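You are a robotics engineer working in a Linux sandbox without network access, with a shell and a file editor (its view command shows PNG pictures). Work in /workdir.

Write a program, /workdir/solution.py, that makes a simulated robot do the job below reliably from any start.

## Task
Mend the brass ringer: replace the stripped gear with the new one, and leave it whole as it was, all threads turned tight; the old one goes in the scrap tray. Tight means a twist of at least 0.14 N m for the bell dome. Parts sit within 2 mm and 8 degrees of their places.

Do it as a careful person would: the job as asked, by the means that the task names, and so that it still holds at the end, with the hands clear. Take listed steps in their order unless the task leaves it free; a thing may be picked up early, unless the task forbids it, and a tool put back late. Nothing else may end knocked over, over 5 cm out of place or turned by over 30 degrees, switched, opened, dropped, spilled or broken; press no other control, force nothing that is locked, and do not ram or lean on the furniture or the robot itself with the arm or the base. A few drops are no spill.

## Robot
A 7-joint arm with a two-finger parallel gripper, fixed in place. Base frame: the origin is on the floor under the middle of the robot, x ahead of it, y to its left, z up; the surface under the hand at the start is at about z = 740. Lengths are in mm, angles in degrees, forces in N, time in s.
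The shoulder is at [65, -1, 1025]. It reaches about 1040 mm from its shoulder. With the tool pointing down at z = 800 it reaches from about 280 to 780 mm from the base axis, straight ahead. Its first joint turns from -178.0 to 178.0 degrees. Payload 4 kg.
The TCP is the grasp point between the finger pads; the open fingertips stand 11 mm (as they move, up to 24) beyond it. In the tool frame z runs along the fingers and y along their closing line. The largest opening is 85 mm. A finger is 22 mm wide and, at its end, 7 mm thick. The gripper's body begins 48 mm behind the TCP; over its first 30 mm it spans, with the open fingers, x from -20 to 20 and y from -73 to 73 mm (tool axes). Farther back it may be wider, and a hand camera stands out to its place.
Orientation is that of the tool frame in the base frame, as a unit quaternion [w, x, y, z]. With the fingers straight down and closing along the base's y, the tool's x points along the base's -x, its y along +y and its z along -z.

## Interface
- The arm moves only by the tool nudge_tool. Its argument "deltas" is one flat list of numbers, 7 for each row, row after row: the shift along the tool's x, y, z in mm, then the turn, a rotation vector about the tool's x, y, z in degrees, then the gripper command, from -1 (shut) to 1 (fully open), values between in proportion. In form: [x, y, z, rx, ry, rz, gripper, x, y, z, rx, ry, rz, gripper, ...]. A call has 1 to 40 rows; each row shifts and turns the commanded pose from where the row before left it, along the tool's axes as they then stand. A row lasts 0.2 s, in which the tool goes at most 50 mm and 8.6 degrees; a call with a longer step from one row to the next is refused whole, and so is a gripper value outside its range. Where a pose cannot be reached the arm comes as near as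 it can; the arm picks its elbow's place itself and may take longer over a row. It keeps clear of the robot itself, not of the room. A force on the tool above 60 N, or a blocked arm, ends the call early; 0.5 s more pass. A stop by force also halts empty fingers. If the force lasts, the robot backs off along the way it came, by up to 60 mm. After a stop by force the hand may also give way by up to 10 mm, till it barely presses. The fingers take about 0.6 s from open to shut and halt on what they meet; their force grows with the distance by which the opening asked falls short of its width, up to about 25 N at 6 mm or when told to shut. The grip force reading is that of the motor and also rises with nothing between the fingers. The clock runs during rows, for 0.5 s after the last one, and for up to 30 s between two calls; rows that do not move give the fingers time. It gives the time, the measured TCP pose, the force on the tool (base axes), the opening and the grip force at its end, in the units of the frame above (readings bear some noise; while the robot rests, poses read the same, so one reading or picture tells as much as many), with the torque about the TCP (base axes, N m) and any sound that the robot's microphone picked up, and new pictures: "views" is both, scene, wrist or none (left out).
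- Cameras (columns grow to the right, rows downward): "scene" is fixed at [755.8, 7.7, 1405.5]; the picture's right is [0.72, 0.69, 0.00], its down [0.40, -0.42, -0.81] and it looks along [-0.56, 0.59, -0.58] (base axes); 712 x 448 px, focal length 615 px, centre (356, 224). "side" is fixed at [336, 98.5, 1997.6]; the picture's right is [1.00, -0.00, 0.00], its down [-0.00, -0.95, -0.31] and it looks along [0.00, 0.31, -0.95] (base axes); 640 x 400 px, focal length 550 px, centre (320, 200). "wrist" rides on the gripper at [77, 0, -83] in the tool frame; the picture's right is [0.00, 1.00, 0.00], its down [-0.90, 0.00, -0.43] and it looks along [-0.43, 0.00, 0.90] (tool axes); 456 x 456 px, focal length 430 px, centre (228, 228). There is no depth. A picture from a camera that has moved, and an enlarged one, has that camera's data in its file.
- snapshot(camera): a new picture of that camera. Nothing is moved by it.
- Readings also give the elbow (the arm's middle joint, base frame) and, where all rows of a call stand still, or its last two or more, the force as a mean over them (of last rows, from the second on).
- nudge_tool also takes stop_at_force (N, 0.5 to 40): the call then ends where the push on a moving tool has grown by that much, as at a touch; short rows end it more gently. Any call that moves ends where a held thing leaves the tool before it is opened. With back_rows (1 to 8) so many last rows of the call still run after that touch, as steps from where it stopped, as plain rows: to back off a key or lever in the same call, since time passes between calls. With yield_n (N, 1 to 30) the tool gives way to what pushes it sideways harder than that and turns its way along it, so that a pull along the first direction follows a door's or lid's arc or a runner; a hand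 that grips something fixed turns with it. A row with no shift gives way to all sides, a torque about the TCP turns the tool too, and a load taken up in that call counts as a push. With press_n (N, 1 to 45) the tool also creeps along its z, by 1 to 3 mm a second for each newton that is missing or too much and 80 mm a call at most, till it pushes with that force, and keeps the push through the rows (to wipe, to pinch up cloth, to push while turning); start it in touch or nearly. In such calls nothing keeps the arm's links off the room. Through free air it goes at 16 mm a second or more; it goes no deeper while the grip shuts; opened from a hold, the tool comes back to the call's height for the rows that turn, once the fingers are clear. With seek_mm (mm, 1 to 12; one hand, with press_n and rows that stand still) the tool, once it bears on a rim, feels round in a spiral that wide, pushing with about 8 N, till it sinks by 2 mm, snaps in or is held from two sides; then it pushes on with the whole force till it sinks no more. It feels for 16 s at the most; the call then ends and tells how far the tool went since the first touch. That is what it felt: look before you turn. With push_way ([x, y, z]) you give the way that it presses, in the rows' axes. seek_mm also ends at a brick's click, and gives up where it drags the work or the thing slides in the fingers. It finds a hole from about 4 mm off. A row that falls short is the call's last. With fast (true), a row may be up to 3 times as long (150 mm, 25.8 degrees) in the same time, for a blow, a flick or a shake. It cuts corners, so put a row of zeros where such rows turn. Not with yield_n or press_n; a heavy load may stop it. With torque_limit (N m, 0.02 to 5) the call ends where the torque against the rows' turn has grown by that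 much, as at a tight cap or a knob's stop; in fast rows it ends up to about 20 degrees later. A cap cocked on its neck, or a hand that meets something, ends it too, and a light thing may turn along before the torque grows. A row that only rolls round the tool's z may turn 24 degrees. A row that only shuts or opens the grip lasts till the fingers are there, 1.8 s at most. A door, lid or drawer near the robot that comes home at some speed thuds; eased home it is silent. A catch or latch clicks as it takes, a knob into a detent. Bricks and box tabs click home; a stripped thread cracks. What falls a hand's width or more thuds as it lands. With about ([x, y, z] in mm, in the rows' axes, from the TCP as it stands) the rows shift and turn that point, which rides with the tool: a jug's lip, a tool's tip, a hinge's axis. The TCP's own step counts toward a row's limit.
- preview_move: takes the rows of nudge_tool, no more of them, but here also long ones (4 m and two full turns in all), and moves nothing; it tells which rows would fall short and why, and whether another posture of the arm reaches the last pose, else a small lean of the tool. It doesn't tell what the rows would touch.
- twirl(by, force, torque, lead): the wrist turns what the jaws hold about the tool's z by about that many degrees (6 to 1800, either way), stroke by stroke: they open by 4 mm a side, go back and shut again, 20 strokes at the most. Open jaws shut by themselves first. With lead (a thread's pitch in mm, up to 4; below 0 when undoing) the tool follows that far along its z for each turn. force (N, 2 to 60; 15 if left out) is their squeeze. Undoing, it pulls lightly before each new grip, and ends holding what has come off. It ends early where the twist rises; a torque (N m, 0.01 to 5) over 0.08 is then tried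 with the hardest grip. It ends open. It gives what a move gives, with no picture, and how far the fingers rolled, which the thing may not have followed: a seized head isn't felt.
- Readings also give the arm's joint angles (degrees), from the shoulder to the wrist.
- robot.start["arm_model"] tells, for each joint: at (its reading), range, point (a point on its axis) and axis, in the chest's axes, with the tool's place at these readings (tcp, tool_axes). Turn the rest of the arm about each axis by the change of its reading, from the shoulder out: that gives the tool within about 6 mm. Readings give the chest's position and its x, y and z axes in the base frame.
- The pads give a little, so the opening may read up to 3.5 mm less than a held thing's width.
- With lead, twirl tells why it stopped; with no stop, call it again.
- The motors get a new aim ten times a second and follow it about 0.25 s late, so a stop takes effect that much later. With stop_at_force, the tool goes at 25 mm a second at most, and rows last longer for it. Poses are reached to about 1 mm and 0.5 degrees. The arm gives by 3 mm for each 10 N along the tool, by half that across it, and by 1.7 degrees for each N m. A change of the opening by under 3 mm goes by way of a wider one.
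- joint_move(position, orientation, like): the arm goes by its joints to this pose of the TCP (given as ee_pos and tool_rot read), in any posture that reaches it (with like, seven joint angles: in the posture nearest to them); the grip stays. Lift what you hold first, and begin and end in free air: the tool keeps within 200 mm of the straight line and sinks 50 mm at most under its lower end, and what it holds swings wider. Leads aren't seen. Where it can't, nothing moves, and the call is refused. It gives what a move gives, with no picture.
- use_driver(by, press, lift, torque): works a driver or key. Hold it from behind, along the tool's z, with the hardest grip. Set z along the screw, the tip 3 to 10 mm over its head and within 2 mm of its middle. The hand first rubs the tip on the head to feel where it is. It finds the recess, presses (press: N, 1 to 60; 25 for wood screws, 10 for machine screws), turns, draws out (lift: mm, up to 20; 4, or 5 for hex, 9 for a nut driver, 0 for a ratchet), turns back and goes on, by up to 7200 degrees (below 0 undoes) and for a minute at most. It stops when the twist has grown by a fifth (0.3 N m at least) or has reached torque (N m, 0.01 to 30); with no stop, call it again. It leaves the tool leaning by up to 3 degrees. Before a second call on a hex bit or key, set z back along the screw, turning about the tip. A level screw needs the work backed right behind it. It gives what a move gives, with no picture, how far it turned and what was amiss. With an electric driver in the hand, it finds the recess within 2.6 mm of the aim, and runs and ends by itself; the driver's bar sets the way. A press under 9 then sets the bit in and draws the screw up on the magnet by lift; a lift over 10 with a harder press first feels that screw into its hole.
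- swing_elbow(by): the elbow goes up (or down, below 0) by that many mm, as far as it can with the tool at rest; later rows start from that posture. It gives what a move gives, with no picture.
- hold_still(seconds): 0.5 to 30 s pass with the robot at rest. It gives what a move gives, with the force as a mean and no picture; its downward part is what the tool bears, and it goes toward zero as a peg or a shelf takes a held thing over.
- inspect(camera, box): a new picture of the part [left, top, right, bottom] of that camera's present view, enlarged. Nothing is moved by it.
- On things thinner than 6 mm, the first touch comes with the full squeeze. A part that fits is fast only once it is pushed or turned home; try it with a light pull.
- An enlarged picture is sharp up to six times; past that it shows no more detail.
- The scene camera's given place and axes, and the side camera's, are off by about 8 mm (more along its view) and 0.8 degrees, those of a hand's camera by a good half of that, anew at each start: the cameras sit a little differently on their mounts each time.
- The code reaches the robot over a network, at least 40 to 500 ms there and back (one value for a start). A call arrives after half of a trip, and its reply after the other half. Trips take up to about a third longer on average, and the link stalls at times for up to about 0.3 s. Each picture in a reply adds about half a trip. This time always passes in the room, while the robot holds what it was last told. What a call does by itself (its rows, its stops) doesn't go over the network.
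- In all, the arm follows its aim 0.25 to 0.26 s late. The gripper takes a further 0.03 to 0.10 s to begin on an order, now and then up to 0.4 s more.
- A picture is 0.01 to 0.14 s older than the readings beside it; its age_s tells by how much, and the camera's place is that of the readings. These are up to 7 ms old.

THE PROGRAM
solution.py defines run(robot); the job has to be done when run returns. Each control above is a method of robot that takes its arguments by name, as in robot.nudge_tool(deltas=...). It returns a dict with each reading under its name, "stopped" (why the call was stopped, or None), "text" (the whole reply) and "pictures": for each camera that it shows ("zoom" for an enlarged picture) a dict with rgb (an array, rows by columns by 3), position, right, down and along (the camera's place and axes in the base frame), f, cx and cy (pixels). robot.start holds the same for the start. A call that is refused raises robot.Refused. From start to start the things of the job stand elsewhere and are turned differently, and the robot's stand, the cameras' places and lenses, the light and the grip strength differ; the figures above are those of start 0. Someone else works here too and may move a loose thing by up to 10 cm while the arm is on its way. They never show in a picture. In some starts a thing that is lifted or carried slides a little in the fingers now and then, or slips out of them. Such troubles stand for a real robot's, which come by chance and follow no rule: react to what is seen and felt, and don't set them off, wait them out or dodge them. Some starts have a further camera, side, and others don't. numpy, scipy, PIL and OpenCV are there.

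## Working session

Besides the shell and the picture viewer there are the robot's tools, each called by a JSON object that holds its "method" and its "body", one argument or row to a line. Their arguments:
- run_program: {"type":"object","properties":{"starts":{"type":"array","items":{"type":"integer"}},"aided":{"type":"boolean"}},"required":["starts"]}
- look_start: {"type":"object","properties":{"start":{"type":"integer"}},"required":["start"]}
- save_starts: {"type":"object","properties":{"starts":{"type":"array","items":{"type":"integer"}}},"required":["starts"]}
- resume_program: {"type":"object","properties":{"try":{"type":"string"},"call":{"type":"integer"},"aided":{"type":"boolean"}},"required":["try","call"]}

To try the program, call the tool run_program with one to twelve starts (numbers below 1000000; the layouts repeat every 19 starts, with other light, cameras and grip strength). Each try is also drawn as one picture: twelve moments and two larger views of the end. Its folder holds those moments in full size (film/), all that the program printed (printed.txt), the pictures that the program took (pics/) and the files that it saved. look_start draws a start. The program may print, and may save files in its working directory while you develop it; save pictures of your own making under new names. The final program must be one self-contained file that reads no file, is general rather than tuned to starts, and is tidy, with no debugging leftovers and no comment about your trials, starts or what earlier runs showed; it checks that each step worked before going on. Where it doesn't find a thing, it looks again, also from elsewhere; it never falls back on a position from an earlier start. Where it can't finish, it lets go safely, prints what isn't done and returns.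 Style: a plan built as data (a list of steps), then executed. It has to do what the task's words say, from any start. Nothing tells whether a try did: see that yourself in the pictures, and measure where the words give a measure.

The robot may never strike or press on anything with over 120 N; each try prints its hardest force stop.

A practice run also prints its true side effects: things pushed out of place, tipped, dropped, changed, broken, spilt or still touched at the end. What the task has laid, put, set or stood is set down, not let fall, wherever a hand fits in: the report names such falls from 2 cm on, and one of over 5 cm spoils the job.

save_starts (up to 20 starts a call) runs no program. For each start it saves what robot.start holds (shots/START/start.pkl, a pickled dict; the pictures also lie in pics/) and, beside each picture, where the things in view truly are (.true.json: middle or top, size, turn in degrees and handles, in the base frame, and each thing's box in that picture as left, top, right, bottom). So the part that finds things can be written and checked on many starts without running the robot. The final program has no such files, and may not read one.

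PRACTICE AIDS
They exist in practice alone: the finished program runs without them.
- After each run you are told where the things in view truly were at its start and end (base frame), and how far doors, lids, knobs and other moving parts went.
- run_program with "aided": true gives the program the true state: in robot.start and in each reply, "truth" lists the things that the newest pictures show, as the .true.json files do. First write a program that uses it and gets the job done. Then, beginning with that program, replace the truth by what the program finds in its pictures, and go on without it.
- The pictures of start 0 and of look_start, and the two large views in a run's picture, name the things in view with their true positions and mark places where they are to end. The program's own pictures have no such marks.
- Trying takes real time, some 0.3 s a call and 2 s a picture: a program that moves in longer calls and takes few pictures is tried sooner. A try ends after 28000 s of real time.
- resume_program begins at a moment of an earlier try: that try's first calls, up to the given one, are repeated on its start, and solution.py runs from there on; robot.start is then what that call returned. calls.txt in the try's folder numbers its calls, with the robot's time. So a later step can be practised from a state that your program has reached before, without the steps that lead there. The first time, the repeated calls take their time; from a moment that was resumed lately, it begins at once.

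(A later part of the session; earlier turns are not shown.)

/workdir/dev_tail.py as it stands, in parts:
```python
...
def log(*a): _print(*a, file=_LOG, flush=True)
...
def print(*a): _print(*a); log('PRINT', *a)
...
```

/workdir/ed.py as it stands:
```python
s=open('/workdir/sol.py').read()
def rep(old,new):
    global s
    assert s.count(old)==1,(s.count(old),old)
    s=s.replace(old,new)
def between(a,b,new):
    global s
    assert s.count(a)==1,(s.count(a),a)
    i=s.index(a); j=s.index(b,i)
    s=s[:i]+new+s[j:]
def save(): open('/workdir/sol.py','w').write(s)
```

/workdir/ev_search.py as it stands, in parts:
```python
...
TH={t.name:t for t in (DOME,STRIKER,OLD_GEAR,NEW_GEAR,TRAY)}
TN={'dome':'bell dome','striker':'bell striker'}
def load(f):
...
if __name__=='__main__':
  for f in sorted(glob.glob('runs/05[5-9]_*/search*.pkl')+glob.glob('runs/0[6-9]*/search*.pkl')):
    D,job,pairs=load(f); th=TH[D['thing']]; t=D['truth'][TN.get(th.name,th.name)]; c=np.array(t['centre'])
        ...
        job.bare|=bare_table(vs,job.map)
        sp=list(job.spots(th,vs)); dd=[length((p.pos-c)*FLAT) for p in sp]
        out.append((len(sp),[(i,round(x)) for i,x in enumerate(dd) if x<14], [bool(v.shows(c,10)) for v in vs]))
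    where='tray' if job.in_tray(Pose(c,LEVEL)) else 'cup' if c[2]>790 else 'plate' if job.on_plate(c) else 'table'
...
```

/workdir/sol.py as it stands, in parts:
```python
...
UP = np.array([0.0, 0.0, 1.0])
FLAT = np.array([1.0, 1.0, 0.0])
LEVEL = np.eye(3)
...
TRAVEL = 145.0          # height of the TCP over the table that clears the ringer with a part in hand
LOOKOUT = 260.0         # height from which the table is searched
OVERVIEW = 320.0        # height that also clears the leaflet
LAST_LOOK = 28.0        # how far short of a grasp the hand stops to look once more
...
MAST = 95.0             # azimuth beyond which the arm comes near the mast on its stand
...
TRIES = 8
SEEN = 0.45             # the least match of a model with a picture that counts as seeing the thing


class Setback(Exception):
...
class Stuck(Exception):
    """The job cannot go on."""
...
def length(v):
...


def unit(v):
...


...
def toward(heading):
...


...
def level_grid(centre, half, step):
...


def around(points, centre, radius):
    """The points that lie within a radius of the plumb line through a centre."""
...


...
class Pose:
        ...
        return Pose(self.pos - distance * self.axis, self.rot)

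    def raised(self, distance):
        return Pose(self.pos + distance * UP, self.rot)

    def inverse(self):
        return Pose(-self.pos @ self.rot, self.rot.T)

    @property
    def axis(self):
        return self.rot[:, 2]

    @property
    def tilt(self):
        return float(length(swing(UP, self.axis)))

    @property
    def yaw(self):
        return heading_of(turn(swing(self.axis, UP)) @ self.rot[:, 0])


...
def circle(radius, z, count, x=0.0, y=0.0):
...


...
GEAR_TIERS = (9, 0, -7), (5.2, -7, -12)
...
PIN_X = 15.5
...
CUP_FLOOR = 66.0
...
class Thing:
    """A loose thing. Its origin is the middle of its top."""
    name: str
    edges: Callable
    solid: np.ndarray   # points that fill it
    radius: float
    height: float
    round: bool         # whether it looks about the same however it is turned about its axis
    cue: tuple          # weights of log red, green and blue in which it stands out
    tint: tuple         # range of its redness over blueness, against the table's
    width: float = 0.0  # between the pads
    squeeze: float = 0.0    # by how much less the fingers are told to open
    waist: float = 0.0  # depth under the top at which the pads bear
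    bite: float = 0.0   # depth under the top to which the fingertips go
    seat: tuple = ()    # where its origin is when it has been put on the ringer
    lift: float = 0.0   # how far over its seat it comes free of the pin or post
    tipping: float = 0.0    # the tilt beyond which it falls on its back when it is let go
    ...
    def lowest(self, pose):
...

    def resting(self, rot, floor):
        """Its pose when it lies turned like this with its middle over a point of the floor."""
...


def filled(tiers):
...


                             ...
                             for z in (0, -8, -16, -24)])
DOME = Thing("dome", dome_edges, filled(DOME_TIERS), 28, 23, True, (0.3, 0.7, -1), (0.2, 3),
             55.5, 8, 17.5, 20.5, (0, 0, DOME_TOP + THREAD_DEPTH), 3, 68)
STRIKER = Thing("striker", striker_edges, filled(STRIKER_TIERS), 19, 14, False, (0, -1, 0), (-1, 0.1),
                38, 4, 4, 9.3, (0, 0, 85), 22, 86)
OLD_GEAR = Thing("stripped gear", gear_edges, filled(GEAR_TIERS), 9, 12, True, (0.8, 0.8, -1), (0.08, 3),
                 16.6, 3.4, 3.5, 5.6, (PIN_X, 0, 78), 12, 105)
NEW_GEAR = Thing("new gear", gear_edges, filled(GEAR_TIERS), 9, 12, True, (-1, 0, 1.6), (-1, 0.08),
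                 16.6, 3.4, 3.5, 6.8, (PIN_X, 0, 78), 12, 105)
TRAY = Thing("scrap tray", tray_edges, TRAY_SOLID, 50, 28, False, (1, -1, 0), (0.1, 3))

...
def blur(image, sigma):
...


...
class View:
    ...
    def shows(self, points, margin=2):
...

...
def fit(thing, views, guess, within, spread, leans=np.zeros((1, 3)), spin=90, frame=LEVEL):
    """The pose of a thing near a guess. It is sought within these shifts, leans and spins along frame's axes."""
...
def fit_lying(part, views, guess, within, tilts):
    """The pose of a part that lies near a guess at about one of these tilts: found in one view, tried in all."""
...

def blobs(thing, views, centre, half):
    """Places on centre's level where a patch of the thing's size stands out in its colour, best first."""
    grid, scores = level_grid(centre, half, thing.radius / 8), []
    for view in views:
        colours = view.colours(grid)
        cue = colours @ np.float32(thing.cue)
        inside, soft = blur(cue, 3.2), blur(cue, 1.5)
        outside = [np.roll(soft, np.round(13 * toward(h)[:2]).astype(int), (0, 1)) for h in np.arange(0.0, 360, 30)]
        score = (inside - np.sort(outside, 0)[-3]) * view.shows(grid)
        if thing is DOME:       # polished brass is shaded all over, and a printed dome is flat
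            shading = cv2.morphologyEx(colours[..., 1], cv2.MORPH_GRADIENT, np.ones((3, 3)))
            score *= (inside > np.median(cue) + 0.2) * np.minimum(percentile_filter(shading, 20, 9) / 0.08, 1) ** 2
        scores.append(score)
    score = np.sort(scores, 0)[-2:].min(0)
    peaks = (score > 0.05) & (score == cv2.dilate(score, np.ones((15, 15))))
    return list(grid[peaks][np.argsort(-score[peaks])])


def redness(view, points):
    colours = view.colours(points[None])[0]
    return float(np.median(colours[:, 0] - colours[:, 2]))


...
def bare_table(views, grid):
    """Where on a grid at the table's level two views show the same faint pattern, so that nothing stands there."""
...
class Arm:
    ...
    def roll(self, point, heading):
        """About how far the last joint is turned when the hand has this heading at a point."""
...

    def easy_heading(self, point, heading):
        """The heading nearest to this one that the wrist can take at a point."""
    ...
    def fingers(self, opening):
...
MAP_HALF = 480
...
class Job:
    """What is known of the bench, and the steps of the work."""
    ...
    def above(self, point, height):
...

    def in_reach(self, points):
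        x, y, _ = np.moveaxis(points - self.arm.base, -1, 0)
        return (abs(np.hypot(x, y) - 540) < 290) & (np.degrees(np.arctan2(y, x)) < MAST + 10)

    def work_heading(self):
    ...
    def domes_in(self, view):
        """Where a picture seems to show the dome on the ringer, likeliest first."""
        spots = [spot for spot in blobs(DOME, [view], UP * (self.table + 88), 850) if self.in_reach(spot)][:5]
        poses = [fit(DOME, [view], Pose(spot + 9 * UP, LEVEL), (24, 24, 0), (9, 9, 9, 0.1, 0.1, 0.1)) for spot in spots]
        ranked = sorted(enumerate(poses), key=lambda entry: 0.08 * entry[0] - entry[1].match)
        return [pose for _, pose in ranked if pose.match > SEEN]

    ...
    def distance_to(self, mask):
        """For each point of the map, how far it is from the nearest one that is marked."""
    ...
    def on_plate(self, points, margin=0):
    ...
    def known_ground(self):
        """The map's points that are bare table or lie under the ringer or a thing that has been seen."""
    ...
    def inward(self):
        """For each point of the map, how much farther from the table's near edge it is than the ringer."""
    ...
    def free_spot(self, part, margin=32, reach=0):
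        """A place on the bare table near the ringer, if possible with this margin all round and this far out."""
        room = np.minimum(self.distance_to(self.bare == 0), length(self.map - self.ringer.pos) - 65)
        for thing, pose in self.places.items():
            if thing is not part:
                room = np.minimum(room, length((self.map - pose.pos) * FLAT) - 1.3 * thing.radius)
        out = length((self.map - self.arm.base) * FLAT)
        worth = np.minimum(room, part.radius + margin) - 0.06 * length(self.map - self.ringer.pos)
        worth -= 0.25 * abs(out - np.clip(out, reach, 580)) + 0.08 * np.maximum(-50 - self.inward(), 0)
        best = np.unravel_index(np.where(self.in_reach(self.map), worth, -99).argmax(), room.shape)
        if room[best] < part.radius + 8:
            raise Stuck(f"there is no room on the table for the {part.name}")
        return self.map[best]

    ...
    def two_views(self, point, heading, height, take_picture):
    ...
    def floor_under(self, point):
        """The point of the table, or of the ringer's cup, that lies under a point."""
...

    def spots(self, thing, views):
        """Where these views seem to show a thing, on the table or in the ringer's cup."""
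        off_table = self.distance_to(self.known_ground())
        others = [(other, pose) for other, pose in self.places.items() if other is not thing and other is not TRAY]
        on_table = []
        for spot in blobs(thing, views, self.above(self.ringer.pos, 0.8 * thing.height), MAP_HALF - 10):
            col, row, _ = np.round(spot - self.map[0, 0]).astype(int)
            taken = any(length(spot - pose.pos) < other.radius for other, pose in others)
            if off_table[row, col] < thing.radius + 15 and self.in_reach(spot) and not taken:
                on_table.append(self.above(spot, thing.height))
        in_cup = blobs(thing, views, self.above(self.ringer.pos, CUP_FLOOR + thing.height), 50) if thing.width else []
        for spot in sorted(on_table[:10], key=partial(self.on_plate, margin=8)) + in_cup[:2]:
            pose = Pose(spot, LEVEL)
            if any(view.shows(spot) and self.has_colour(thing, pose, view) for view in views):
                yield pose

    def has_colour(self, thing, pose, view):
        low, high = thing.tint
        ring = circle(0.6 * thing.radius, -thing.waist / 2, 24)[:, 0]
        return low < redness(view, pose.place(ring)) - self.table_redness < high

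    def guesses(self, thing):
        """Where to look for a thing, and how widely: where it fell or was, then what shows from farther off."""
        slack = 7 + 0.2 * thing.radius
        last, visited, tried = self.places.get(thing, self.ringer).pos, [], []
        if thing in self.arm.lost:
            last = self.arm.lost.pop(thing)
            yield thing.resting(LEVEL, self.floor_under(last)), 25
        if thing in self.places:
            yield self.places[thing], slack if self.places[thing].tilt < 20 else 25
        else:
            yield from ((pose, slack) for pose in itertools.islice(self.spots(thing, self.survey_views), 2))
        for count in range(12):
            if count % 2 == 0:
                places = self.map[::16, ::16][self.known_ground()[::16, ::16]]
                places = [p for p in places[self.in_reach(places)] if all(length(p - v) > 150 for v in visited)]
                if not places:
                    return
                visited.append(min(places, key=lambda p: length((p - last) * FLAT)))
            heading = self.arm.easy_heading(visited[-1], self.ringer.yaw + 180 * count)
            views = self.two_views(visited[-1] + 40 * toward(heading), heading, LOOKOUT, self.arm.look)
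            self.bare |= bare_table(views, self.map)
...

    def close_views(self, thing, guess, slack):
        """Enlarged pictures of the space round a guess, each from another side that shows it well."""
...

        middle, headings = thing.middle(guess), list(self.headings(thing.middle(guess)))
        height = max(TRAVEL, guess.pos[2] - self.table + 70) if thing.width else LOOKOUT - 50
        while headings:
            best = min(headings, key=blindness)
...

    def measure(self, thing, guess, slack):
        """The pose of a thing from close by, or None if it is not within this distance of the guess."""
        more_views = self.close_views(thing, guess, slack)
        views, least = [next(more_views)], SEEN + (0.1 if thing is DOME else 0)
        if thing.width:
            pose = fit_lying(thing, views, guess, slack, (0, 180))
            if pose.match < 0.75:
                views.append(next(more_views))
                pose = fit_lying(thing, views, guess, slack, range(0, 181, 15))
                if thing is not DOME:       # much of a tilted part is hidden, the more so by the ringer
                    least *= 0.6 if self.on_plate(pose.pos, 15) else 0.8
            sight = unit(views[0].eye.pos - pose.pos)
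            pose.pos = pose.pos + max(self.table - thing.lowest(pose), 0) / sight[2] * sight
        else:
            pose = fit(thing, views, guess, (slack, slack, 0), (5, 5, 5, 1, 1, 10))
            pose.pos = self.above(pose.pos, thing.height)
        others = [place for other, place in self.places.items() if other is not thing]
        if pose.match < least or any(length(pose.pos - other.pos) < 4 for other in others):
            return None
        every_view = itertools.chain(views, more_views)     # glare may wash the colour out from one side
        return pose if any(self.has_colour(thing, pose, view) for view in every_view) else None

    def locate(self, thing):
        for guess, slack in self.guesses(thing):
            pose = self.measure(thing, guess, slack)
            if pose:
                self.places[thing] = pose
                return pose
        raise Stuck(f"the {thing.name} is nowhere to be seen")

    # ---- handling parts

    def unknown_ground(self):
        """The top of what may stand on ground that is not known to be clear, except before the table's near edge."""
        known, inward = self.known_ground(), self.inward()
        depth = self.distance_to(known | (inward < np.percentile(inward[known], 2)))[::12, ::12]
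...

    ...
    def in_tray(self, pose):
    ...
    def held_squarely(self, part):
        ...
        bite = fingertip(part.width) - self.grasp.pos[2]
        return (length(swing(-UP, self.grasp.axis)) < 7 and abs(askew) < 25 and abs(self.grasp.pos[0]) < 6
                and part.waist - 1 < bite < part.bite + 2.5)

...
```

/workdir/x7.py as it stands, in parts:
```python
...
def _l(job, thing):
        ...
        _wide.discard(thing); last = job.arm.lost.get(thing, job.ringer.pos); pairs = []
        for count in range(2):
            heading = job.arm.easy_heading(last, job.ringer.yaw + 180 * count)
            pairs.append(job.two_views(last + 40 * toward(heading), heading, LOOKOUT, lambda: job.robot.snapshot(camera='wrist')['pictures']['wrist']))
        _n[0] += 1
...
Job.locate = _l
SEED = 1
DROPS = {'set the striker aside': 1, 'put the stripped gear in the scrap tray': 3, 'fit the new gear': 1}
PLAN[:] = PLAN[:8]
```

View /workdir/runs/055_start3011/film.png

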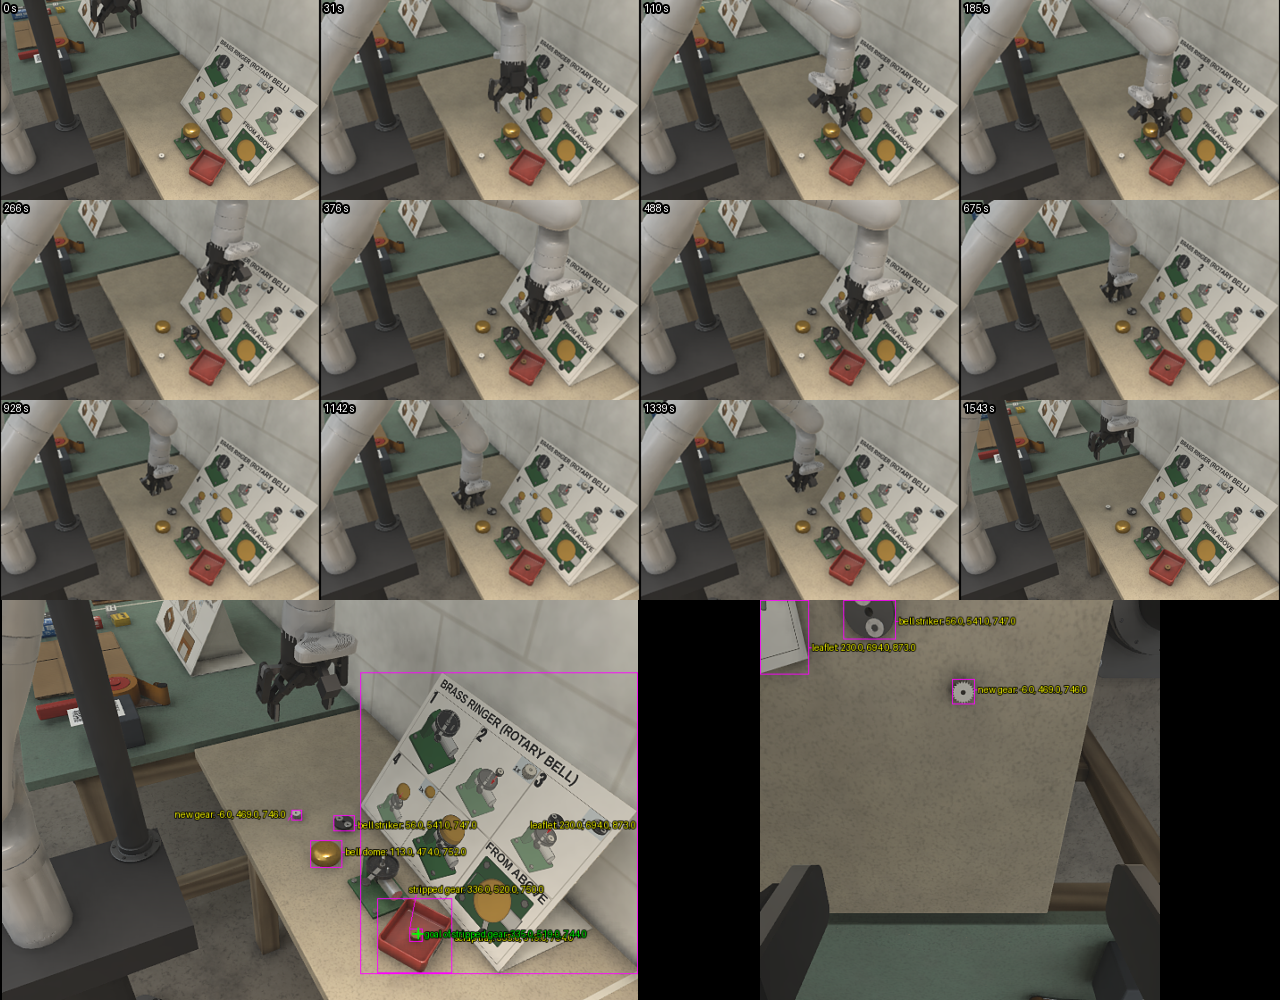

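```bash
cd /workdir && cat > ev2.py <<'E'
from ev_search import *
def gblobs(thing, views, centre, half, tcol):
    grid, scores, ins = level_grid(centre, half, thing.radius / 8), [], []
    for view in views:
        colours = view.colours(grid)
        inside, soft = blur(colours, 3.2), blur(colours, 1.5)
        d = [length(inside-np.roll(soft, np.round(13 * toward(h)[:2]).astype(int), (0, 1))) for h in np.arange(0.0, 360, 30)]
        scores.append(np.sort(d,0)[2]*view.shows(grid)); ins.append(inside)
    score=np.min(scores,0)
    peaks = (score > 0.05) & (score == cv2.dilate(score, np.ones((15, 15))))
    o=np.argsort(-score[peaks])
    return list(zip(grid[peaks][o],score[peaks][o],(np.mean(ins,0)[peaks][o]-tcol)))
for f in sorted(glob.glob('runs/055_*/search*.pkl')):
    D,job,pairs=load(f); th=TH[D['thing']]; t=D['truth'][TN.get(th.name,th.name)]; c=np.array(t['centre'])
    if c[2]>790: continue
    where='tray' if job.in_tray(Pose(c,LEVEL)) else 'plate' if job.on_plate(c) else 'table'
    print(f[5:],th.name,where,t.get('tilt'))
    was=job.distance_to(job.bare>0)
    for vs in pairs:
        m=(job.bare>0)&vs[0].shows(job.map); tcol=np.median(vs[0].colours(job.map[m][None,::20])[0],0)
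        job.bare|=bare_table(vs,job.map)
        off=job.distance_to(job.known_ground()); s='   '
        k=0
        for p,sc,col in gblobs(th,vs,job.above(job.ringer.pos,0.8*th.height),470,tcol):
            cc,r,_=np.round(p-job.map[0,0]).astype(int)
            if off[r,cc]>th.radius+15 or not job.in_reach(p) or any(length(p-q.pos)<o.radius for o,q in job.places.items() if o is not th and o is not TRAY): continue
            true=length((p-c)*FLAT)<14
            if k<3 or true: s+=f"{'*' if true else ' '}{k}: {sc:.2f} b{col.mean():.2f} r{col[0]-col[2]:.2f} was{was[r,cc]:.0f}{'P' if job.on_plate(p,8) else ''} |"
            k+=1
        print(s)
E
python3 ev2.py
```

```text
055_start3000/search4.pkl stripped gear tray 90
    0: 0.68 b-0.82 r0.38 was8 | 1: 0.67 b-0.20 r0.27 was0 | 2: 0.64 b-0.37 r-0.06 was0 |*49: 0.31 b-0.36 r0.21 was0 |
    0: 1.02 b-0.47 r-0.03 was22 | 1: 0.78 b-0.50 r0.33 was26 | 2: 0.70 b-0.53 r0.30 was19 |*45: 0.25 b-0.63 r0.32 was0 |
055_start3000/search5.pkl new gear table 0
    0: 0.88 b-0.77 r0.37 was11 | 1: 0.79 b-0.87 r0.41 was9 | 2: 0.71 b-0.59 r0.31 was5 |
    0: 1.13 b-0.24 r-0.09 was21 | 1: 1.00 b-0.31 r-0.02 was0 | 2: 0.80 b-0.45 r0.34 was0 |*27: 0.44 b-0.50 r-0.06 was0 |*45: 0.33 b-0.24 r-0.11 was0 |
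055_start3002/search2.pkl stripped gear table 0
    0: 0.93 b-0.54 r0.25 was20 | 1: 0.85 b-0.64 r0.30 was11 | 2: 0.68 b-0.17 r-0.15 was9 |*32: 0.33 b-0.21 r0.14 was0 |
    0: 0.92 b-0.47 r-0.03 was20 | 1: 0.87 b-0.46 r0.19 was35 | 2: 0.59 b-0.38 r-0.17 was8 |*62: 0.23 b-0.27 r0.08 was0 |
055_start3002/search3.pkl stripped gear table 0
    0: 1.05 b-0.51 r0.26 was21 | 1: 0.96 b-0.65 r0.30 was11 | 2: 0.62 b-0.20 r-0.15 was8 |*27: 0.38 b-0.17 r0.14 was0 |
    0: 1.10 b-0.32 r-0.13 was137 | 1: 0.79 b-0.60 r-0.04 was17 | 2: 0.79 b-0.40 r0.20 was34 |*17: 0.47 b-0.45 r0.04 was0 |
055_start3002/search4.pkl stripped gear table 0
    0: 1.09 b-0.52 r0.25 was21 | 1: 0.90 b-0.62 r0.28 was12 | 2: 0.65 b-0.16 r-0.14 was8 |*27: 0.39 b-0.17 r0.15 was0 |
    0: 0.81 b-0.41 r0.22 was34 | 1: 0.81 b-0.58 r-0.04 was17 | 2: 0.75 b-0.32 r-0.01 was14 |*14: 0.46 b-0.40 r0.03 was0 |
055_start3002/search5.pkl new gear table 0
    0: 0.54 b-0.58 r-0.07 was0 | 1: 0.54 b-0.59 r-0.07 was0 | 2: 0.51 b-0.60 r-0.09 was0 |*17: 0.35 b0.30 r-0.12 was12 |
    0: 0.65 b-0.19 r-0.14 was24 | 1: 0.61 b-0.52 r0.01 was0 | 2: 0.60 b-0.50 r0.01 was0 |*11: 0.42 b-0.27 r-0.06 was7 |*18: 0.39 b0.22 r-0.14 was13 |
055_start3004/search1.pkl striker table 90
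    0: 0.57 b-0.60 r-0.22 was23 | 1: 0.55 b-0.06 r-0.12 was19 | 2: 0.49 b-0.20 r0.08 was0 |
    0: 0.54 b-0.22 r-0.09 was19 | 1: 0.53 b-0.27 r0.03 was0 | 2: 0.52 b-0.32 r0.15 was20 |
055_start3005/search2.pkl stripped gear tray 0
    0: 0.76 b-1.07 r0.29 was13 | 1: 0.69 b-0.45 r0.32 was3 | 2: 0.64 b-0.65 r-0.05 was0 |
    0: 1.02 b-0.50 r-0.08 was16 | 1: 0.88 b-0.56 r-0.05 was21 | 2: 0.75 b-0.50 r0.30 was20 |*21: 0.45 b-0.59 r0.25 was9 |
055_start3005/search3.pkl stripped gear tray 0
    0: 0.72 b-0.51 r0.32 was2 | 1: 0.69 b-0.59 r-0.05 was0 | 2: 0.68 b-1.14 r0.30 was13 |*62: 0.23 b-0.40 r0.29 was0 |*66: 0.22 b-0.68 r0.41 was0 |
    0: 1.03 b-0.50 r-0.06 was23 | 1: 0.80 b-0.53 r0.31 was22 | 2: 0.74 b-0.49 r0.33 was21 |*49: 0.24 b-0.53 r0.17 was0 |*50: 0.23 b-0.32 r0.22 was0 |
055_start3005/search4.pkl stripped gear tray 0
    0: 0.87 b-0.25 r-0.06 was0 | 1: 0.86 b-0.46 r-0.05 was0 | 2: 0.69 b-1.00 r0.28 was13 |*53: 0.30 b-0.27 r0.31 was0 |*71: 0.24 b-0.57 r0.39 was0 |
    0: 0.72 b-1.05 r0.32 was17 | 1: 0.72 b-0.42 r0.32 was17 | 2: 0.71 b-0.50 r0.31 was23 |*32: 0.32 b-0.43 r0.15 was0 |*51: 0.22 b-0.22 r0.22 was0 |
055_start3005/search5.pkl new gear table 56
    0: 0.95 b-1.03 r0.33 was13 | 1: 0.83 b-0.52 r-0.05 was18 | 2: 0.76 b-0.48 r-0.04 was0 |*66: 0.23 b-0.24 r-0.02 was0 |
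    0: 0.93 b-0.37 r-0.03 was0 | 1: 0.90 b-0.36 r0.20 was15 | 2: 0.77 b-0.49 r-0.09 was13 |*13: 0.44 b-0.76 r-0.09 was0 |*30: 0.37 b-0.47 r-0.05 was0 |
055_start3007/search1.pkl striker table 180
    0: 0.82 b-0.29 r-0.02 was0 | 1: 0.58 b-0.07 r-0.16 was35P |*2: 0.53 b-0.68 r-0.19 was0 |
    0: 0.63 b-0.38 r-0.07 was11 | 1: 0.58 b-0.27 r0.15 was25 | 2: 0.57 b-0.37 r0.12 was54 |*3: 0.53 b-0.57 r-0.21 was0 |
055_start3007/search5.pkl new gear table 90
    0: 0.52 b-0.47 r-0.06 was145 | 1: 0.51 b0.17 r-0.21 was21P | 2: 0.50 b0.31 r-0.19 was11P |*4: 0.45 b-0.37 r-0.06 was10 |
    0: 0.77 b-0.43 r0.22 was25 | 1: 0.67 b-0.44 r-0.06 was0 | 2: 0.57 b-0.55 r-0.14 was0 |*10: 0.43 b-0.48 r-0.06 was6 |
055_start3009/search1.pkl striker table 180
    0: 0.55 b-0.19 r0.13 was4 | 1: 0.53 b-0.27 r0.03 was0 | 2: 0.52 b-0.25 r-0.18 was29 |*9: 0.40 b-0.68 r-0.17 was0 |
    0: 0.74 b-0.44 r0.20 was95 | 1: 0.58 b-0.95 r0.23 was76 | 2: 0.53 b-0.36 r0.02 was0 |
055_start3009/search2.pkl stripped gear table 56
   *0: 1.05 b-0.56 r0.23 was0 | 1: 0.78 b-0.48 r-0.07 was0 | 2: 0.71 b-0.41 r-0.07 was4 |
   *0: 0.97 b-0.65 r0.25 was0 | 1: 0.69 b-0.48 r0.27 was77 | 2: 0.59 b-0.53 r-0.05 was87 |
055_start3010/search1.pkl striker table 180
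   *0: 0.75 b-0.50 r-0.17 was0 | 1: 0.57 b-0.16 r-0.17 was9 | 2: 0.57 b-0.30 r-0.07 was4 |
   *0: 0.85 b-0.74 r-0.18 was0 | 1: 0.68 b-0.56 r-0.04 was51 | 2: 0.67 b-0.46 r0.16 was0 |
055_start3010/search2.pkl stripped gear table 0
    0: 0.69 b-0.53 r0.33 was5 | 1: 0.68 b-0.55 r0.26 was12 | 2: 0.65 b-0.44 r0.22 was15 |*44: 0.27 b-0.25 r0.20 was0 |*72: 0.20 b-0.12 r-0.02 was0 |
    0: 0.77 b-0.52 r0.31 was43 | 1: 0.70 b-0.60 r-0.17 was0 | 2: 0.61 b-0.47 r-0.03 was53 |*40: 0.28 b-0.20 r-0.07 was0 |*51: 0.25 b-0.28 r0.13 was0 |
055_start3010/search3.pkl stripped gear table 56
    0: 0.88 b-0.68 r0.32 was6 | 1: 0.86 b-0.29 r-0.12 was13 |*2: 0.75 b-0.59 r0.13 was0 |
    0: 0.98 b-0.07 r-0.20 was0 | 1: 0.77 b-0.63 r0.33 was41 | 2: 0.73 b-0.32 r-0.16 was24 |*3: 0.70 b-0.76 r0.09 was0 |
055_start3011/search3.pkl stripped gear tray 0
    0: 0.82 b-0.67 r0.35 was7 | 1: 0.58 b-0.12 r-0.15 was22 | 2: 0.58 b-0.59 r0.44 was4 |*42: 0.28 b-0.19 r0.22 was7 |*73: 0.17 b-0.04 r0.16 was5 |
    0: 0.91 b-0.59 r-0.08 was23 | 1: 0.68 b-0.53 r0.26 was24 | 2: 0.59 b-0.05 r-0.14 was20 |*10: 0.50 b-0.38 r0.12 was4 |
055_start3011/search4.pkl stripped gear tray 0
    0: 0.78 b-0.69 r0.34 was7 | 1: 0.60 b-0.16 r-0.15 was21 | 2: 0.59 b-0.09 r-0.15 was19 |
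    0: 0.91 b-0.56 r-0.07 was24 | 1: 0.72 b-0.65 r0.28 was24 | 2: 0.60 b-0.09 r-0.11 was20 |*12: 0.50 b-0.38 r0.14 was8 |*30: 0.39 b-0.94 r0.22 was3 |
055_start3011/search5.pkl new gear table 0
    0: 0.51 b-0.35 r-0.05 was0 | 1: 0.48 b-0.43 r-0.06 was0 | 2: 0.46 b-0.41 r-0.05 was0 |*14: 0.38 b0.37 r-0.08 was0 |
    0: 1.01 b-0.33 r-0.03 was0 | 1: 0.89 b-0.39 r-0.03 was0 | 2: 0.72 b-0.42 r0.24 was20 |*13: 0.42 b-0.23 r-0.05 was0 |*22: 0.37 b0.28 r-0.11 was0 |
```

```bash
cd /workdir && cp sol.py sol_v6.py && cat > e1.py <<'E'
import sys; sys.path.insert(0,'/workdir'); from ed import *
import ed
rep("    cue: tuple          # weights of log red, green and blue in which it stands out",
    "    cues: list          # weights of log red, green and blue in which it stands out from one ground or another")
rep("True, (0.3, 0.7, -1), (0.2, 3),", "True, [(0.3, 0.7, -1)], (0.2, 3),")
rep("False, (0, -1, 0), (-1, 0.1),", "False, [(-1, 0, 0.3)], (-1, 0.1),")
rep("True, (0.8, 0.8, -1), (0.08, 3),", "True, [(0.5, 0, -1), (0.8, 0.8, -1)], (0.08, 3),")
rep("True, (-1, 0, 1.6), (-1, 0.08),", "True, [(-1, 0, 1.6), (-1.3, 0, 1.3)], (-1, 0.08),")
rep("False, (1, -1, 0), (0.1, 3))", "False, [(1, -1, 0)], (0.1, 3))")
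between("def blobs(thing", "def redness(", '''def prominence(layer):
    """By how much each patch of a layer stands above nearly all of a ring round it."""
    soft = blur(layer, 1.5)
    ring = [np.roll(soft, np.round(13 * toward(h)[:2]).astype(int), (0, 1)) for h in np.arange(0.0, 360, 30)]
    return blur(layer, 3.2) - np.sort(ring, 0)[-3]


def blobs(thing, views, centre, half):
    """(Place, score) pairs for patches on centre's level that have the thing's size and colour, best first."""
    grid, scores = level_grid(centre, half, thing.radius / 8), []
    for view in views:
        colours = view.colours(grid)
        layers = [colours @ np.float32(cue) for cue in thing.cues]
        score = np.max([prominence(layer) for layer in layers], 0) * view.shows(grid)
        if thing is DOME:       # polished brass is shaded all over, and a printed dome is flat
            shading = cv2.morphologyEx(colours[..., 1], cv2.MORPH_GRADIENT, np.ones((3, 3)))
            score *= blur(layers[0], 3.2) > np.median(layers[0]) + 0.2
            score *= np.minimum(percentile_filter(shading, 20, 9) / 0.08, 1) ** 2
        scores.append(score)
    score = np.sort(scores, 0)[-2:].min(0)
    peaks = (score > 0.05) & (score == cv2.dilate(score, np.ones((15, 15))))
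    return sorted(zip(grid[peaks], score[peaks]), key=lambda blob: -blob[1])


''')
rep("""        spots = [spot for spot in blobs(DOME, [view], UP * (self.table + 88), 850) if self.in_reach(spot)][:5]""",
"""        spots = [spot for spot, _ in blobs(DOME, [view], UP * (self.table + 88), 850) if self.in_reach(spot)][:5]""")
between("    def spots(self", "    def has_colour(", '''    def on_map(self, layer, points):
        """What a layer of the map holds under these points."""
        col, row, _ = np.moveaxis(np.clip(np.round(points - self.map[0, 0]), 0, 2 * MAP_HALF).astype(int), -1, 0)
        return layer[row, col]

    def spots(self, thing, views):
        """Where these views seem to show a thing, best first. A patch with bare table round it counts for most."""
        off_table, found = self.distance_to(self.known_ground()), []
        others = [(other, pose) for other, pose in self.places.items() if other is not thing and other is not TRAY]
        for spot, score in blobs(thing, views, self.above(self.ringer.pos, 0.8 * thing.height), MAP_HALF - 10):
            taken = any(length(spot - pose.pos) < other.radius + 0.3 * thing.radius for other, pose in others)
            if self.on_map(off_table, spot) < thing.radius + 15 and self.in_reach(spot) and not taken:
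                free = self.on_map(self.bare, spot + circle(1.3 * thing.radius + 12, 0, 24)[:, 0]).mean()
                found.append(Pose(self.above(spot, thing.height), LEVEL, score * (0.3 + free ** 2)))
        if thing.width:
            in_cup = blobs(thing, views, self.above(self.ringer.pos, CUP_FLOOR + thing.height), 50)
            found += [Pose(spot, LEVEL, 0.3 * score) for spot, score in in_cup if length(spot - in_cup_centre) < 30]
        found = sorted(found, key=lambda pose: -pose.match)[:30]
        return [pose for pose in found if any(v.shows(pose.pos) and self.has_colour(thing, pose, v) for v in views)]

'''.replace("""            in_cup = blobs(thing, views, self.above(self.ringer.pos, CUP_FLOOR + thing.height), 50)
            found += [Pose(spot, LEVEL, 0.3 * score) for spot, score in in_cup if length(spot - in_cup_centre) < 30]
""","""            cup = self.above(self.ringer.pos, CUP_FLOOR + thing.height)
            found += [Pose(spot, LEVEL, 0.3 * score) for spot, score in blobs(thing, views, cup, 50)
                      if length(spot - cup) < 32]
"""))
save()
E
python3 e1.py && sed -i 's/dd=\[length((p.pos-c)\*FLAT) for p in sp\]/dd=[length((p.pos-c)*FLAT) for p in sp]/; s/\[(i,round(x)) for i,x in enumerate(dd) if x<14\]/[(i,round(x),round(float(sp[i].match),2)) for i,x in enumerate(dd) if x<16][:1], round(float(max([p.match for p,x in zip(sp,dd) if x>=16]+[0])),2)/' ev_search.py && python3 ev_search.py
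```

```text
055_start3000/search1.pkl striker cup [ 1. -1. 79.] 0 fell 2 [(12, [], 0.11, [True, True]), (7, [(5, 9, 0.03)], 0.18, [True, True])]
055_start3000/search2.pkl stripped gear cup [16. -1. 73.] 0 fell 2 [(8, [(1, 2, 0.15)], 0.19, [True, True]), (8, [], 0.08, [True, True])]
055_start3000/search3.pkl stripped gear cup [16. -1. 73.] 0 fell 1 [(11, [(1, 3, 0.15)], 0.2, [True, True]), (8, [], 0.07, [True, True])]
055_start3000/search4.pkl stripped gear tray [111. -61.  13.] 90 fell 16 [(12, [(11, 6, 0.03)], 0.18, [True, True]), (5, [(4, 11, 0.03)], 0.1, [True, True])]
055_start3000/search5.pkl new gear table [224.  30.   6.] 0 fell 170 [(11, [], 0.07, [False, False]), (11, [], 0.16, [True, True])]
055_start3002/search1.pkl striker cup [ 8.  2. 94.] 59 fell 9 [(5, [(4, 16, 0.02)], 0.06, [True, True]), (9, [(1, 8, 0.09)], 0.12, [True, True])]
055_start3002/search2.pkl stripped gear table [72. -3.  7.] 0 fell 1 [(7, [(1, 2, 0.2)], 0.23, [True, True]), (4, [(0, 2, 0.11)], 0.05, [True, True])]
055_start3002/search3.pkl stripped gear table [ 98. -11.   7.] 0 fell 1 [(7, [(2, 2, 0.3)], 0.32, [True, True]), (1, [], 0.03, [True, True])]
055_start3002/search4.pkl stripped gear table [ 98. -11.   7.] 0 fell 1 [(9, [(0, 3, 0.3)], 0.27, [True, True]), (2, [(0, 6, 0.21)], 0.03, [True, True])]
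055_start3002/search5.pkl new gear table [ 23. -79.   6.] 0 fell 1 [(6, [(0, 3, 0.27)], 0.05, [True, True]), (7, [(0, 2, 0.33)], 0.11, [True, True])]
055_start3004/search1.pkl striker table [-248.  -86.   18.] 90 fell 247 [(8, [], 0.1, [True, True]), (6, [], 0.07, [False, False])]
055_start3005/search1.pkl striker cup [ 0. -0. 78.] 0 fell 1 [(7, [], 0.14, [True, True]), (7, [(5, 16, 0.03)], 0.19, [True, True])]
055_start3005/search2.pkl stripped gear tray [ 70. -39.  10.] 0 fell 1 [(11, [(8, 14, 0.04)], 0.08, [True, True]), (7, [], 0.16, [True, True])]
055_start3005/search3.pkl stripped gear tray [ 83. -50.  10.] 0 fell 5 [(8, [(0, 7, 0.1)], 0.07, [True, True]), (8, [], 0.17, [True, True])]
055_start3005/search4.pkl stripped gear tray [ 95. -60.  10.] 0 fell 6 [(9, [(0, 5, 0.18)], 0.07, [True, True]), (8, [], 0.18, [True, True])]
055_start3005/search5.pkl new gear table [119.   1.   7.] 56 fell 102 [(10, [(0, 4, 0.12)], 0.05, [True, True]), (11, [], 0.12, [True, True])]
055_start3007/search1.pkl striker table [ 68. -41.   6.] 180 fell 62 [(7, [(0, 7, 0.29)], 0.11, [True, True]), (4, [(0, 12, 0.12)], 0.11, [True, True])]
055_start3007/search2.pkl stripped gear cup [17. -1. 71.] 0 fell 1 [(5, [(0, 4, 0.14)], 0.09, [True, True]), (5, [], 0.06, [True, True])]
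055_start3007/search3.pkl stripped gear cup [17. -1. 71.] 0 fell 2 [(5, [(0, 3, 0.15)], 0.1, [True, True]), (6, [(0, 8, 0.06)], 0.06, [True, True])]
055_start3007/search4.pkl stripped gear cup [17. -2. 71.] 0 fell 3 [(6, [(0, 3, 0.14)], 0.11, [True, True]), (6, [(0, 7, 0.06)], 0.06, [True, True])]
055_start3007/search5.pkl new gear table [-98.  51.   8.] 90 fell 15 [(9, [(1, 5, 0.1)], 0.11, [True, True]), (8, [(1, 1, 0.13)], 0.24, [True, True])]
055_start3009/search1.pkl striker table [ 1. 62.  8.] 180 fell 62 [(9, [(5, 10, 0.06)], 0.09, [True, True]), (8, [], 0.1, [True, True])]
055_start3009/search2.pkl stripped gear table [ 36. -89.   8.] 56 fell 83 [(10, [(0, 3, 0.39)], 0.15, [True, True]), (2, [(0, 4, 0.38)], 0.02, [True, True])]
055_start3010/search1.pkl striker table [82. 36.  8.] 180 fell 82 [(10, [(0, 2, 0.36)], 0.1, [True, True]), (5, [(0, 1, 0.39)], 0.16, [True, True])]
055_start3010/search2.pkl stripped gear table [67.  7.  7.] 0 fell 1 [(10, [(0, 2, 0.24)], 0.23, [True, True]), (5, [(0, 3, 0.13)], 0.06, [True, True])]
055_start3010/search3.pkl stripped gear table [99. 68.  8.] 56 fell 60 [(11, [(1, 4, 0.24)], 0.31, [True, True]), (7, [(0, 3, 0.2)], 0.05, [True, True])]
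055_start3011/search1.pkl striker cup [-1.  0. 78.] 0 fell 1 [(8, [], 0.12, [True, True]), (8, [(2, 13, 0.05)], 0.11, [True, True])]
055_start3011/search2.pkl stripped gear cup [15.  0. 72.] 0 fell 2 [(14, [(4, 4, 0.12)], 0.27, [True, True]), (3, [(1, 2, 0.05)], 0.06, [True, True])]
055_start3011/search3.pkl stripped gear tray [81.  2. 10.] 0 fell 1 [(13, [(11, 2, 0.05)], 0.16, [True, True]), (4, [], 0.11, [True, True])]
055_start3011/search4.pkl stripped gear tray [81.  3. 10.] 0 fell 1 [(11, [(8, 2, 0.05)], 0.14, [True, True]), (4, [], 0.11, [True, True])]
055_start3011/search5.pkl new gear table [  6. -72.   6.] 0 fell 1 [(7, [(0, 2, 0.26)], 0.05, [True, True]), (8, [(0, 4, 0.35)], 0.11, [True, True])]
```

```bash
cd /workdir && cat > e2.py <<'E'
import sys; sys.path.insert(0,'/workdir'); from ed import *
rep("True, [(0.5, 0, -1), (0.8, 0.8, -1)], (0.08, 3),\n                 16.6",
    "True,\n                 [(0.5, 0, -1), (0.8, 0.8, -1), (-1.5, 1.5, 0)], (0.08, 3), 16.6")
rep("True, [(-1, 0, 1.6), (-1.3, 0, 1.3)], (-1, 0.08),\n                 16.6",
    "True,\n                 [(-1, 0, 1.6), (-1.3, 0, 1.3)], (-1, 0.08), 16.6")
between("    def guesses(self", "    def close_views(", '''    def sweep(self, start):
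        """Pairs of views from over the table, each place from two sides, working outward from a point."""
        visited = []
        if not self.arm.held:
            self.arm.fingers(85)
        for _ in range(7):
            places = self.map[::16, ::16][self.distance_to(~self.known_ground())[::16, ::16] > 25]
            places = [p for p in places[self.in_reach(places)] if all(length(p - v) > 170 for v in visited)]
            if not places:
                return
            visited.append(min(places, key=lambda p: length((p - start) * FLAT)))
            for side in (0, 180):
                heading = self.arm.easy_heading(visited[-1], self.ringer.yaw + side)
                views = self.two_views(visited[-1] + 40 * toward(heading), heading, LOOKOUT, self.arm.look)
                self.bare |= bare_table(views, self.map)
                yield views

    def guesses(self, thing):
        """Where to look for a thing, and how widely: where it fell or was, then what shows from farther off."""
        def likeliest_untried(count):
            fresh = (pose for pose in sorted(sighted, key=lambda pose: -pose.match)
                     if all(length(pose.pos - other.pos) > 0.6 * wide for other in tried))
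            for pose in itertools.islice(fresh, count):
                tried.append(pose)
                yield pose, wide

        narrow, wide = 7 + 0.2 * thing.radius, 8 + 0.5 * thing.radius
        last, sighted, tried = self.places.get(thing, self.ringer).pos, [], []
        if thing in self.arm.lost:
            last = self.arm.lost.pop(thing)
            yield thing.resting(LEVEL, self.floor_under(last)), 25
        if thing in self.places:
            yield self.places[thing], narrow if self.places[thing].tilt < 20 else 25
        else:
            yield from ((pose, narrow) for pose in self.spots(thing, self.survey_views)[:2])
        for count, views in enumerate(self.sweep(last)):
            sighted += self.spots(thing, views)
            yield from likeliest_untried(2 if count < 2 else 1)
            if count == 1 and thing.width:
                yield thing.resting(LEVEL, self.floor_under(self.ringer.pos)), 20
        yield from likeliest_untried(6)

''')
rep("""        height = max(TRAVEL, guess.pos[2] - self.table + 70) if thing.width else LOOKOUT - 50
""", """        tops = np.append(around(self.unknown_ground(), middle, 110)[:, 2] - 40, guess.pos[2] + 70)
        height = max(TRAVEL if thing.width else LOOKOUT - 50, tops.max() - self.table)
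""")
between("    def measure(self", "    # ---- handling parts", '''    def measure(self, thing, guess, slack):
        """The pose of a thing from close by, or None if it is not within this distance of the guess."""
        more_views = self.close_views(thing, guess, slack)
        views = [next(more_views)]
        if thing.width:
            pose = fit_lying(thing, views, guess, slack, (0, 180))
            if pose.match < 0.75:
                views.append(next(more_views))
                pose = fit_lying(thing, views, guess, slack, range(0, 181, 15))
            sight = unit(views[0].eye.pos - pose.pos)
            pose.pos = pose.pos + max(self.table - thing.lowest(pose), 0) / sight[2] * sight
        else:
            pose = fit(thing, views, guess, (slack, slack, 0), (5, 5, 5, 1, 1, 10))
            pose.pos = self.above(pose.pos, thing.height)
        others = [place for other, place in self.places.items() if other is not thing]
        if pose.match < 0.7 * thing.sure or any(length(pose.pos - other.pos) < 4 for other in others):
            return None
        every_view = itertools.chain(views, more_views)     # glare may wash the colour out from one side
        return pose if any(self.has_colour(thing, pose, view) for view in every_view) else None

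    def locate(self, thing):
        """Look for a thing till it is seen for sure. Failing that, a part that shows only in part will do."""
        glimpses = []
        for guess, slack in self.guesses(thing):
            pose = self.measure(thing, guess, slack)
            if pose and (thing.width or pose.match > thing.sure):
                glimpses.append(pose)
                if pose.match > thing.sure:
                    break
        if not glimpses:
            raise Stuck(f"the {thing.name} is nowhere to be seen")
        self.places[thing] = max(glimpses, key=lambda pose: pose.match)
        return self.places[thing]

''')
rep("""    @property
    def grain(self):""", """    @property
    def sure(self):
        \"\"\"The match beyond which a sighting is not doubted. Much of a tilted gear or striker hides itself.\"\"\"
        return SEEN + (0.1 if self is DOME else -0.07 if self.width else 0)

    @property
    def grain(self):""")
rep("""        out = length((self.map - self.arm.base) * FLAT)
        worth = np.minimum(room, part.radius + margin) - 0.06 * length(self.map - self.ringer.pos)
        worth -= 0.25 * abs(out - np.clip(out, reach, 580)) + 0.08 * np.maximum(-50 - self.inward(), 0)
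""", """        out, azimuth = self.from_base(self.map)
        worth = np.minimum(room, part.radius + margin) - 0.06 * length(self.map - self.ringer.pos)
        worth -= 0.25 * abs(out - np.clip(out, reach, 580)) + 0.08 * np.maximum(-50 - self.inward(), 0)
        worth -= 5 * np.maximum(azimuth - MAST + 5, 0)
""")
rep("""    def in_reach(self, points):
        x, y, _ = np.moveaxis(points - self.arm.base, -1, 0)
        return (abs(np.hypot(x, y) - 540) < 290) & (np.degrees(np.arctan2(y, x)) < MAST + 10)
""", """    def from_base(self, points):
        \"\"\"How far out points are, and at what azimuths.\"\"\"
        x, y, _ = np.moveaxis(points - self.arm.base, -1, 0)
        return np.hypot(x, y), np.degrees(np.arctan2(y, x))

    def in_reach(self, points):
        out, azimuth = self.from_base(points)
        return (abs(out - 540) < 290) & (azimuth < MAST + 15)
""")
rep("abs(self.grasp.pos[0]) < 6\n", "abs(self.grasp.pos[0]) < 7.5\n")
rep("np.where(self.in_reach(self.map), worth, -99)", "np.where(self.in_reach(self.map), worth, -np.inf)")
save()
E
python3 e2.py && python3 ev_search.py | grep stripped; grep -n "^OLD_GEAR" -A4 sol.py; grep -n "MAST" sol.py
```

```text
055_start3000/search2.pkl stripped gear cup [16. -1. 73.] 0 fell 2 [(8, [(1, 2, 0.15)], 0.19, [True, True]), (8, [], 0.08, [True, True])]
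055_start3000/search3.pkl stripped gear cup [16. -1. 73.] 0 fell 1 [(11, [(1, 3, 0.15)], 0.2, [True, True]), (8, [], 0.07, [True, True])]
055_start3000/search4.pkl stripped gear tray [111. -61.  13.] 90 fell 16 [(14, [(7, 5, 0.08)], 0.18, [True, True]), (7, [(0, 1, 0.12)], 0.1, [True, True])]
055_start3002/search2.pkl stripped gear table [72. -3.  7.] 0 fell 1 [(7, [(1, 2, 0.2)], 0.23, [True, True]), (4, [(0, 2, 0.11)], 0.05, [True, True])]
055_start3002/search3.pkl stripped gear table [ 98. -11.   7.] 0 fell 1 [(7, [(2, 2, 0.3)], 0.32, [True, True]), (1, [], 0.03, [True, True])]
055_start3002/search4.pkl stripped gear table [ 98. -11.   7.] 0 fell 1 [(9, [(0, 3, 0.3)], 0.27, [True, True]), (2, [(0, 6, 0.21)], 0.03, [True, True])]
055_start3005/search2.pkl stripped gear tray [ 70. -39.  10.] 0 fell 1 [(11, [(0, 4, 0.12)], 0.08, [True, True]), (10, [(3, 2, 0.09)], 0.16, [True, True])]
055_start3005/search3.pkl stripped gear tray [ 83. -50.  10.] 0 fell 5 [(9, [(0, 2, 0.19)], 0.07, [True, True]), (11, [(4, 5, 0.07)], 0.17, [True, True])]
055_start3005/search4.pkl stripped gear tray [ 95. -60.  10.] 0 fell 6 [(11, [(0, 2, 0.4)], 0.07, [True, True]), (11, [(3, 4, 0.15)], 0.18, [True, True])]
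055_start3007/search2.pkl stripped gear cup [17. -1. 71.] 0 fell 1 [(5, [(0, 4, 0.14)], 0.09, [True, True]), (6, [], 0.06, [True, True])]
055_start3007/search3.pkl stripped gear cup [17. -1. 71.] 0 fell 2 [(5, [(0, 3, 0.15)], 0.1, [True, True]), (7, [(0, 8, 0.06)], 0.06, [True, True])]
055_start3007/search4.pkl stripped gear cup [17. -2. 71.] 0 fell 3 [(6, [(0, 3, 0.14)], 0.11, [True, True]), (7, [(0, 7, 0.06)], 0.06, [True, True])]
055_start3009/search2.pkl stripped gear table [ 36. -89.   8.] 56 fell 83 [(10, [(0, 3, 0.39)], 0.15, [True, True]), (2, [(0, 4, 0.38)], 0.02, [True, True])]
055_start3010/search2.pkl stripped gear table [67.  7.  7.] 0 fell 1 [(10, [(0, 2, 0.24)], 0.23, [True, True]), (6, [(0, 3, 0.13)], 0.06, [True, True])]
055_start3010/search3.pkl stripped gear table [99. 68.  8.] 56 fell 60 [(11, [(1, 4, 0.24)], 0.31, [True, True]), (8, [(0, 3, 0.2)], 0.05, [True, True])]
055_start3011/search2.pkl stripped gear cup [15.  0. 72.] 0 fell 2 [(14, [(4, 4, 0.12)], 0.27, [True, True]), (5, [(1, 2, 0.05)], 0.06, [True, True])]
055_start3011/search3.pkl stripped gear tray [81.  2. 10.] 0 fell 1 [(13, [(11, 2, 0.05)], 0.16, [True, True]), (4, [], 0.11, [True, True])]
055_start3011/search4.pkl stripped gear tray [81.  3. 10.] 0 fell 1 [(11, [(8, 2, 0.05)], 0.14, [True, True]), (5, [(0, 1, 0.21)], 0.11, [True, True])]
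330:OLD_GEAR = Thing("stripped gear", gear_edges, filled(GEAR_TIERS), 9, 12, True,
331-                 [(0.5, 0, -1), (0.8, 0.8, -1), (-1.5, 1.5, 0)], (0.08, 3), 16.6, 3.4, 3.5, 5.6, (PIN_X, 0, 78), 12, 105)
332-NEW_GEAR = Thing("new gear", gear_edges, filled(GEAR_TIERS), 9, 12, True,
333-                 [(-1, 0, 1.6), (-1.3, 0, 1.3)], (-1, 0.08), 16.6, 3.4, 3.5, 6.8, (PIN_X, 0, 78), 12, 105)
334-TRAY = Thing("scrap tray", tray_edges, TRAY_SOLID, 50, 28, False, [(1, -1, 0)], (0.1, 3))
28:MAST = 95.0             # azimuth beyond which the arm comes near the mast on its stand
753:        excess = 280 - span, 15 - bend, bend - 108, abs(roll) - 158, azimuth - MAST
801:            if self.azimuth(self.tool.pos) < MAST - 15:
911:        return (abs(out - 540) < 290) & (azimuth < MAST + 15)
1017:        worth -= 5 * np.maximum(azimuth - MAST + 5, 0)
```

```bash
cd /workdir && cat > e3.py <<'E'
import sys; sys.path.insert(0,'/workdir'); from ed import *
between("    @property\n    def sure(self):", "    @property\n    def grain(self):", "")
rep("(azimuth < MAST + 15)", "(azimuth < MAST + 10)")
rep("""        if pose.match < 0.7 * thing.sure or any(length(pose.pos - other.pos) < 4 for other in others):
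""", """        least = SEEN + 0.1 if thing in (DOME, TRAY) else GLIMPSED
        if pose.match < least or any(length(pose.pos - other.pos) < 4 for other in others):
""")
between("    def locate(self", "    # ---- handling parts", '''    def locate(self, thing):
        """Look for a thing till it is seen well. Failing that, the best glimpse of it has to do."""
        sightings = []
        for guess, slack in self.guesses(thing):
            pose = self.measure(thing, guess, slack)
            if pose:
                sightings.append(pose)
                if pose.match > GLIMPSED + 0.1:
                    break
        if not sightings:
            raise Stuck(f"the {thing.name} is nowhere to be seen")
        self.places[thing] = max(sightings, key=lambda pose: pose.match)
        return self.places[thing]

''')
rep("""counts as seeing the thing
""", """counts as seeing the thing
GLIMPSED = 0.27         # the same for a small part that has fallen and is mostly hidden
""")
rep("heading, LOOKOUT, self.arm.look)", "heading, OVERVIEW, self.arm.look)")
rep("LOOKOUT = 260.0         # height from which the table is searched\nOVERVIEW = 320.0        # height that also clears the leaflet",
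    "LOOKOUT = 260.0         # height from which the ringer is surveyed\nOVERVIEW = 320.0        # height that also clears the leaflet, from which the table is searched")
between('OLD_GEAR = Thing(', 'TRAY = Thing(', '''OLD_GEAR = Thing("stripped gear", gear_edges, filled(GEAR_TIERS), 9, 12, True,
                 [(0.5, 0, -1), (0.8, 0.8, -1), (-1.5, 1.5, 0)], (0.08, 3),
                 16.6, 3.4, 3.5, 5.6, (PIN_X, 0, 78), 12, 105)
NEW_GEAR = Thing("new gear", gear_edges, filled(GEAR_TIERS), 9, 12, True, [(-1, 0, 1.6), (-1.3, 0, 1.3)], (-1, 0.08),
                 16.6, 3.4, 3.5, 6.8, (PIN_X, 0, 78), 12, 105)
''')
save()
E
python3 e3.py && awk 'length>120' sol.py; python3 -m pyflakes sol.py 2>&1 | head
sed -i "s/        for count in range(2):/        job.arm.fingers(85)\n        for count in range(2):/; s/heading, LOOKOUT, lambda/heading, OVERVIEW, lambda/" x7.py
sed -i "s/^SEED = 1/SEED = 1/; s/'put the stripped gear in the scrap tray': 3/'put the stripped gear in the scrap tray': 2/" x7.py
sed -i "s#glob.glob('runs/05\[5-9\]_\*/search\*.pkl')#glob.glob('runs/05[6-9]_*/search*.pkl')#" ev_search.py
cat >> dev_tail.py <<'E'
_spots = Job.spots
def _sp(self, thing, views):
    r = _spots(self, thing, views); log('   spots', thing.name, [(*p.pos[:2].round().astype(int).tolist(), round(float(p.match), 2)) for p in r[:5]]); return r
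Job.spots = _sp
E
cat sol.py dev_tail.py x7.py > solution.py
```

```text
python3.13: No module named pyflakes
```

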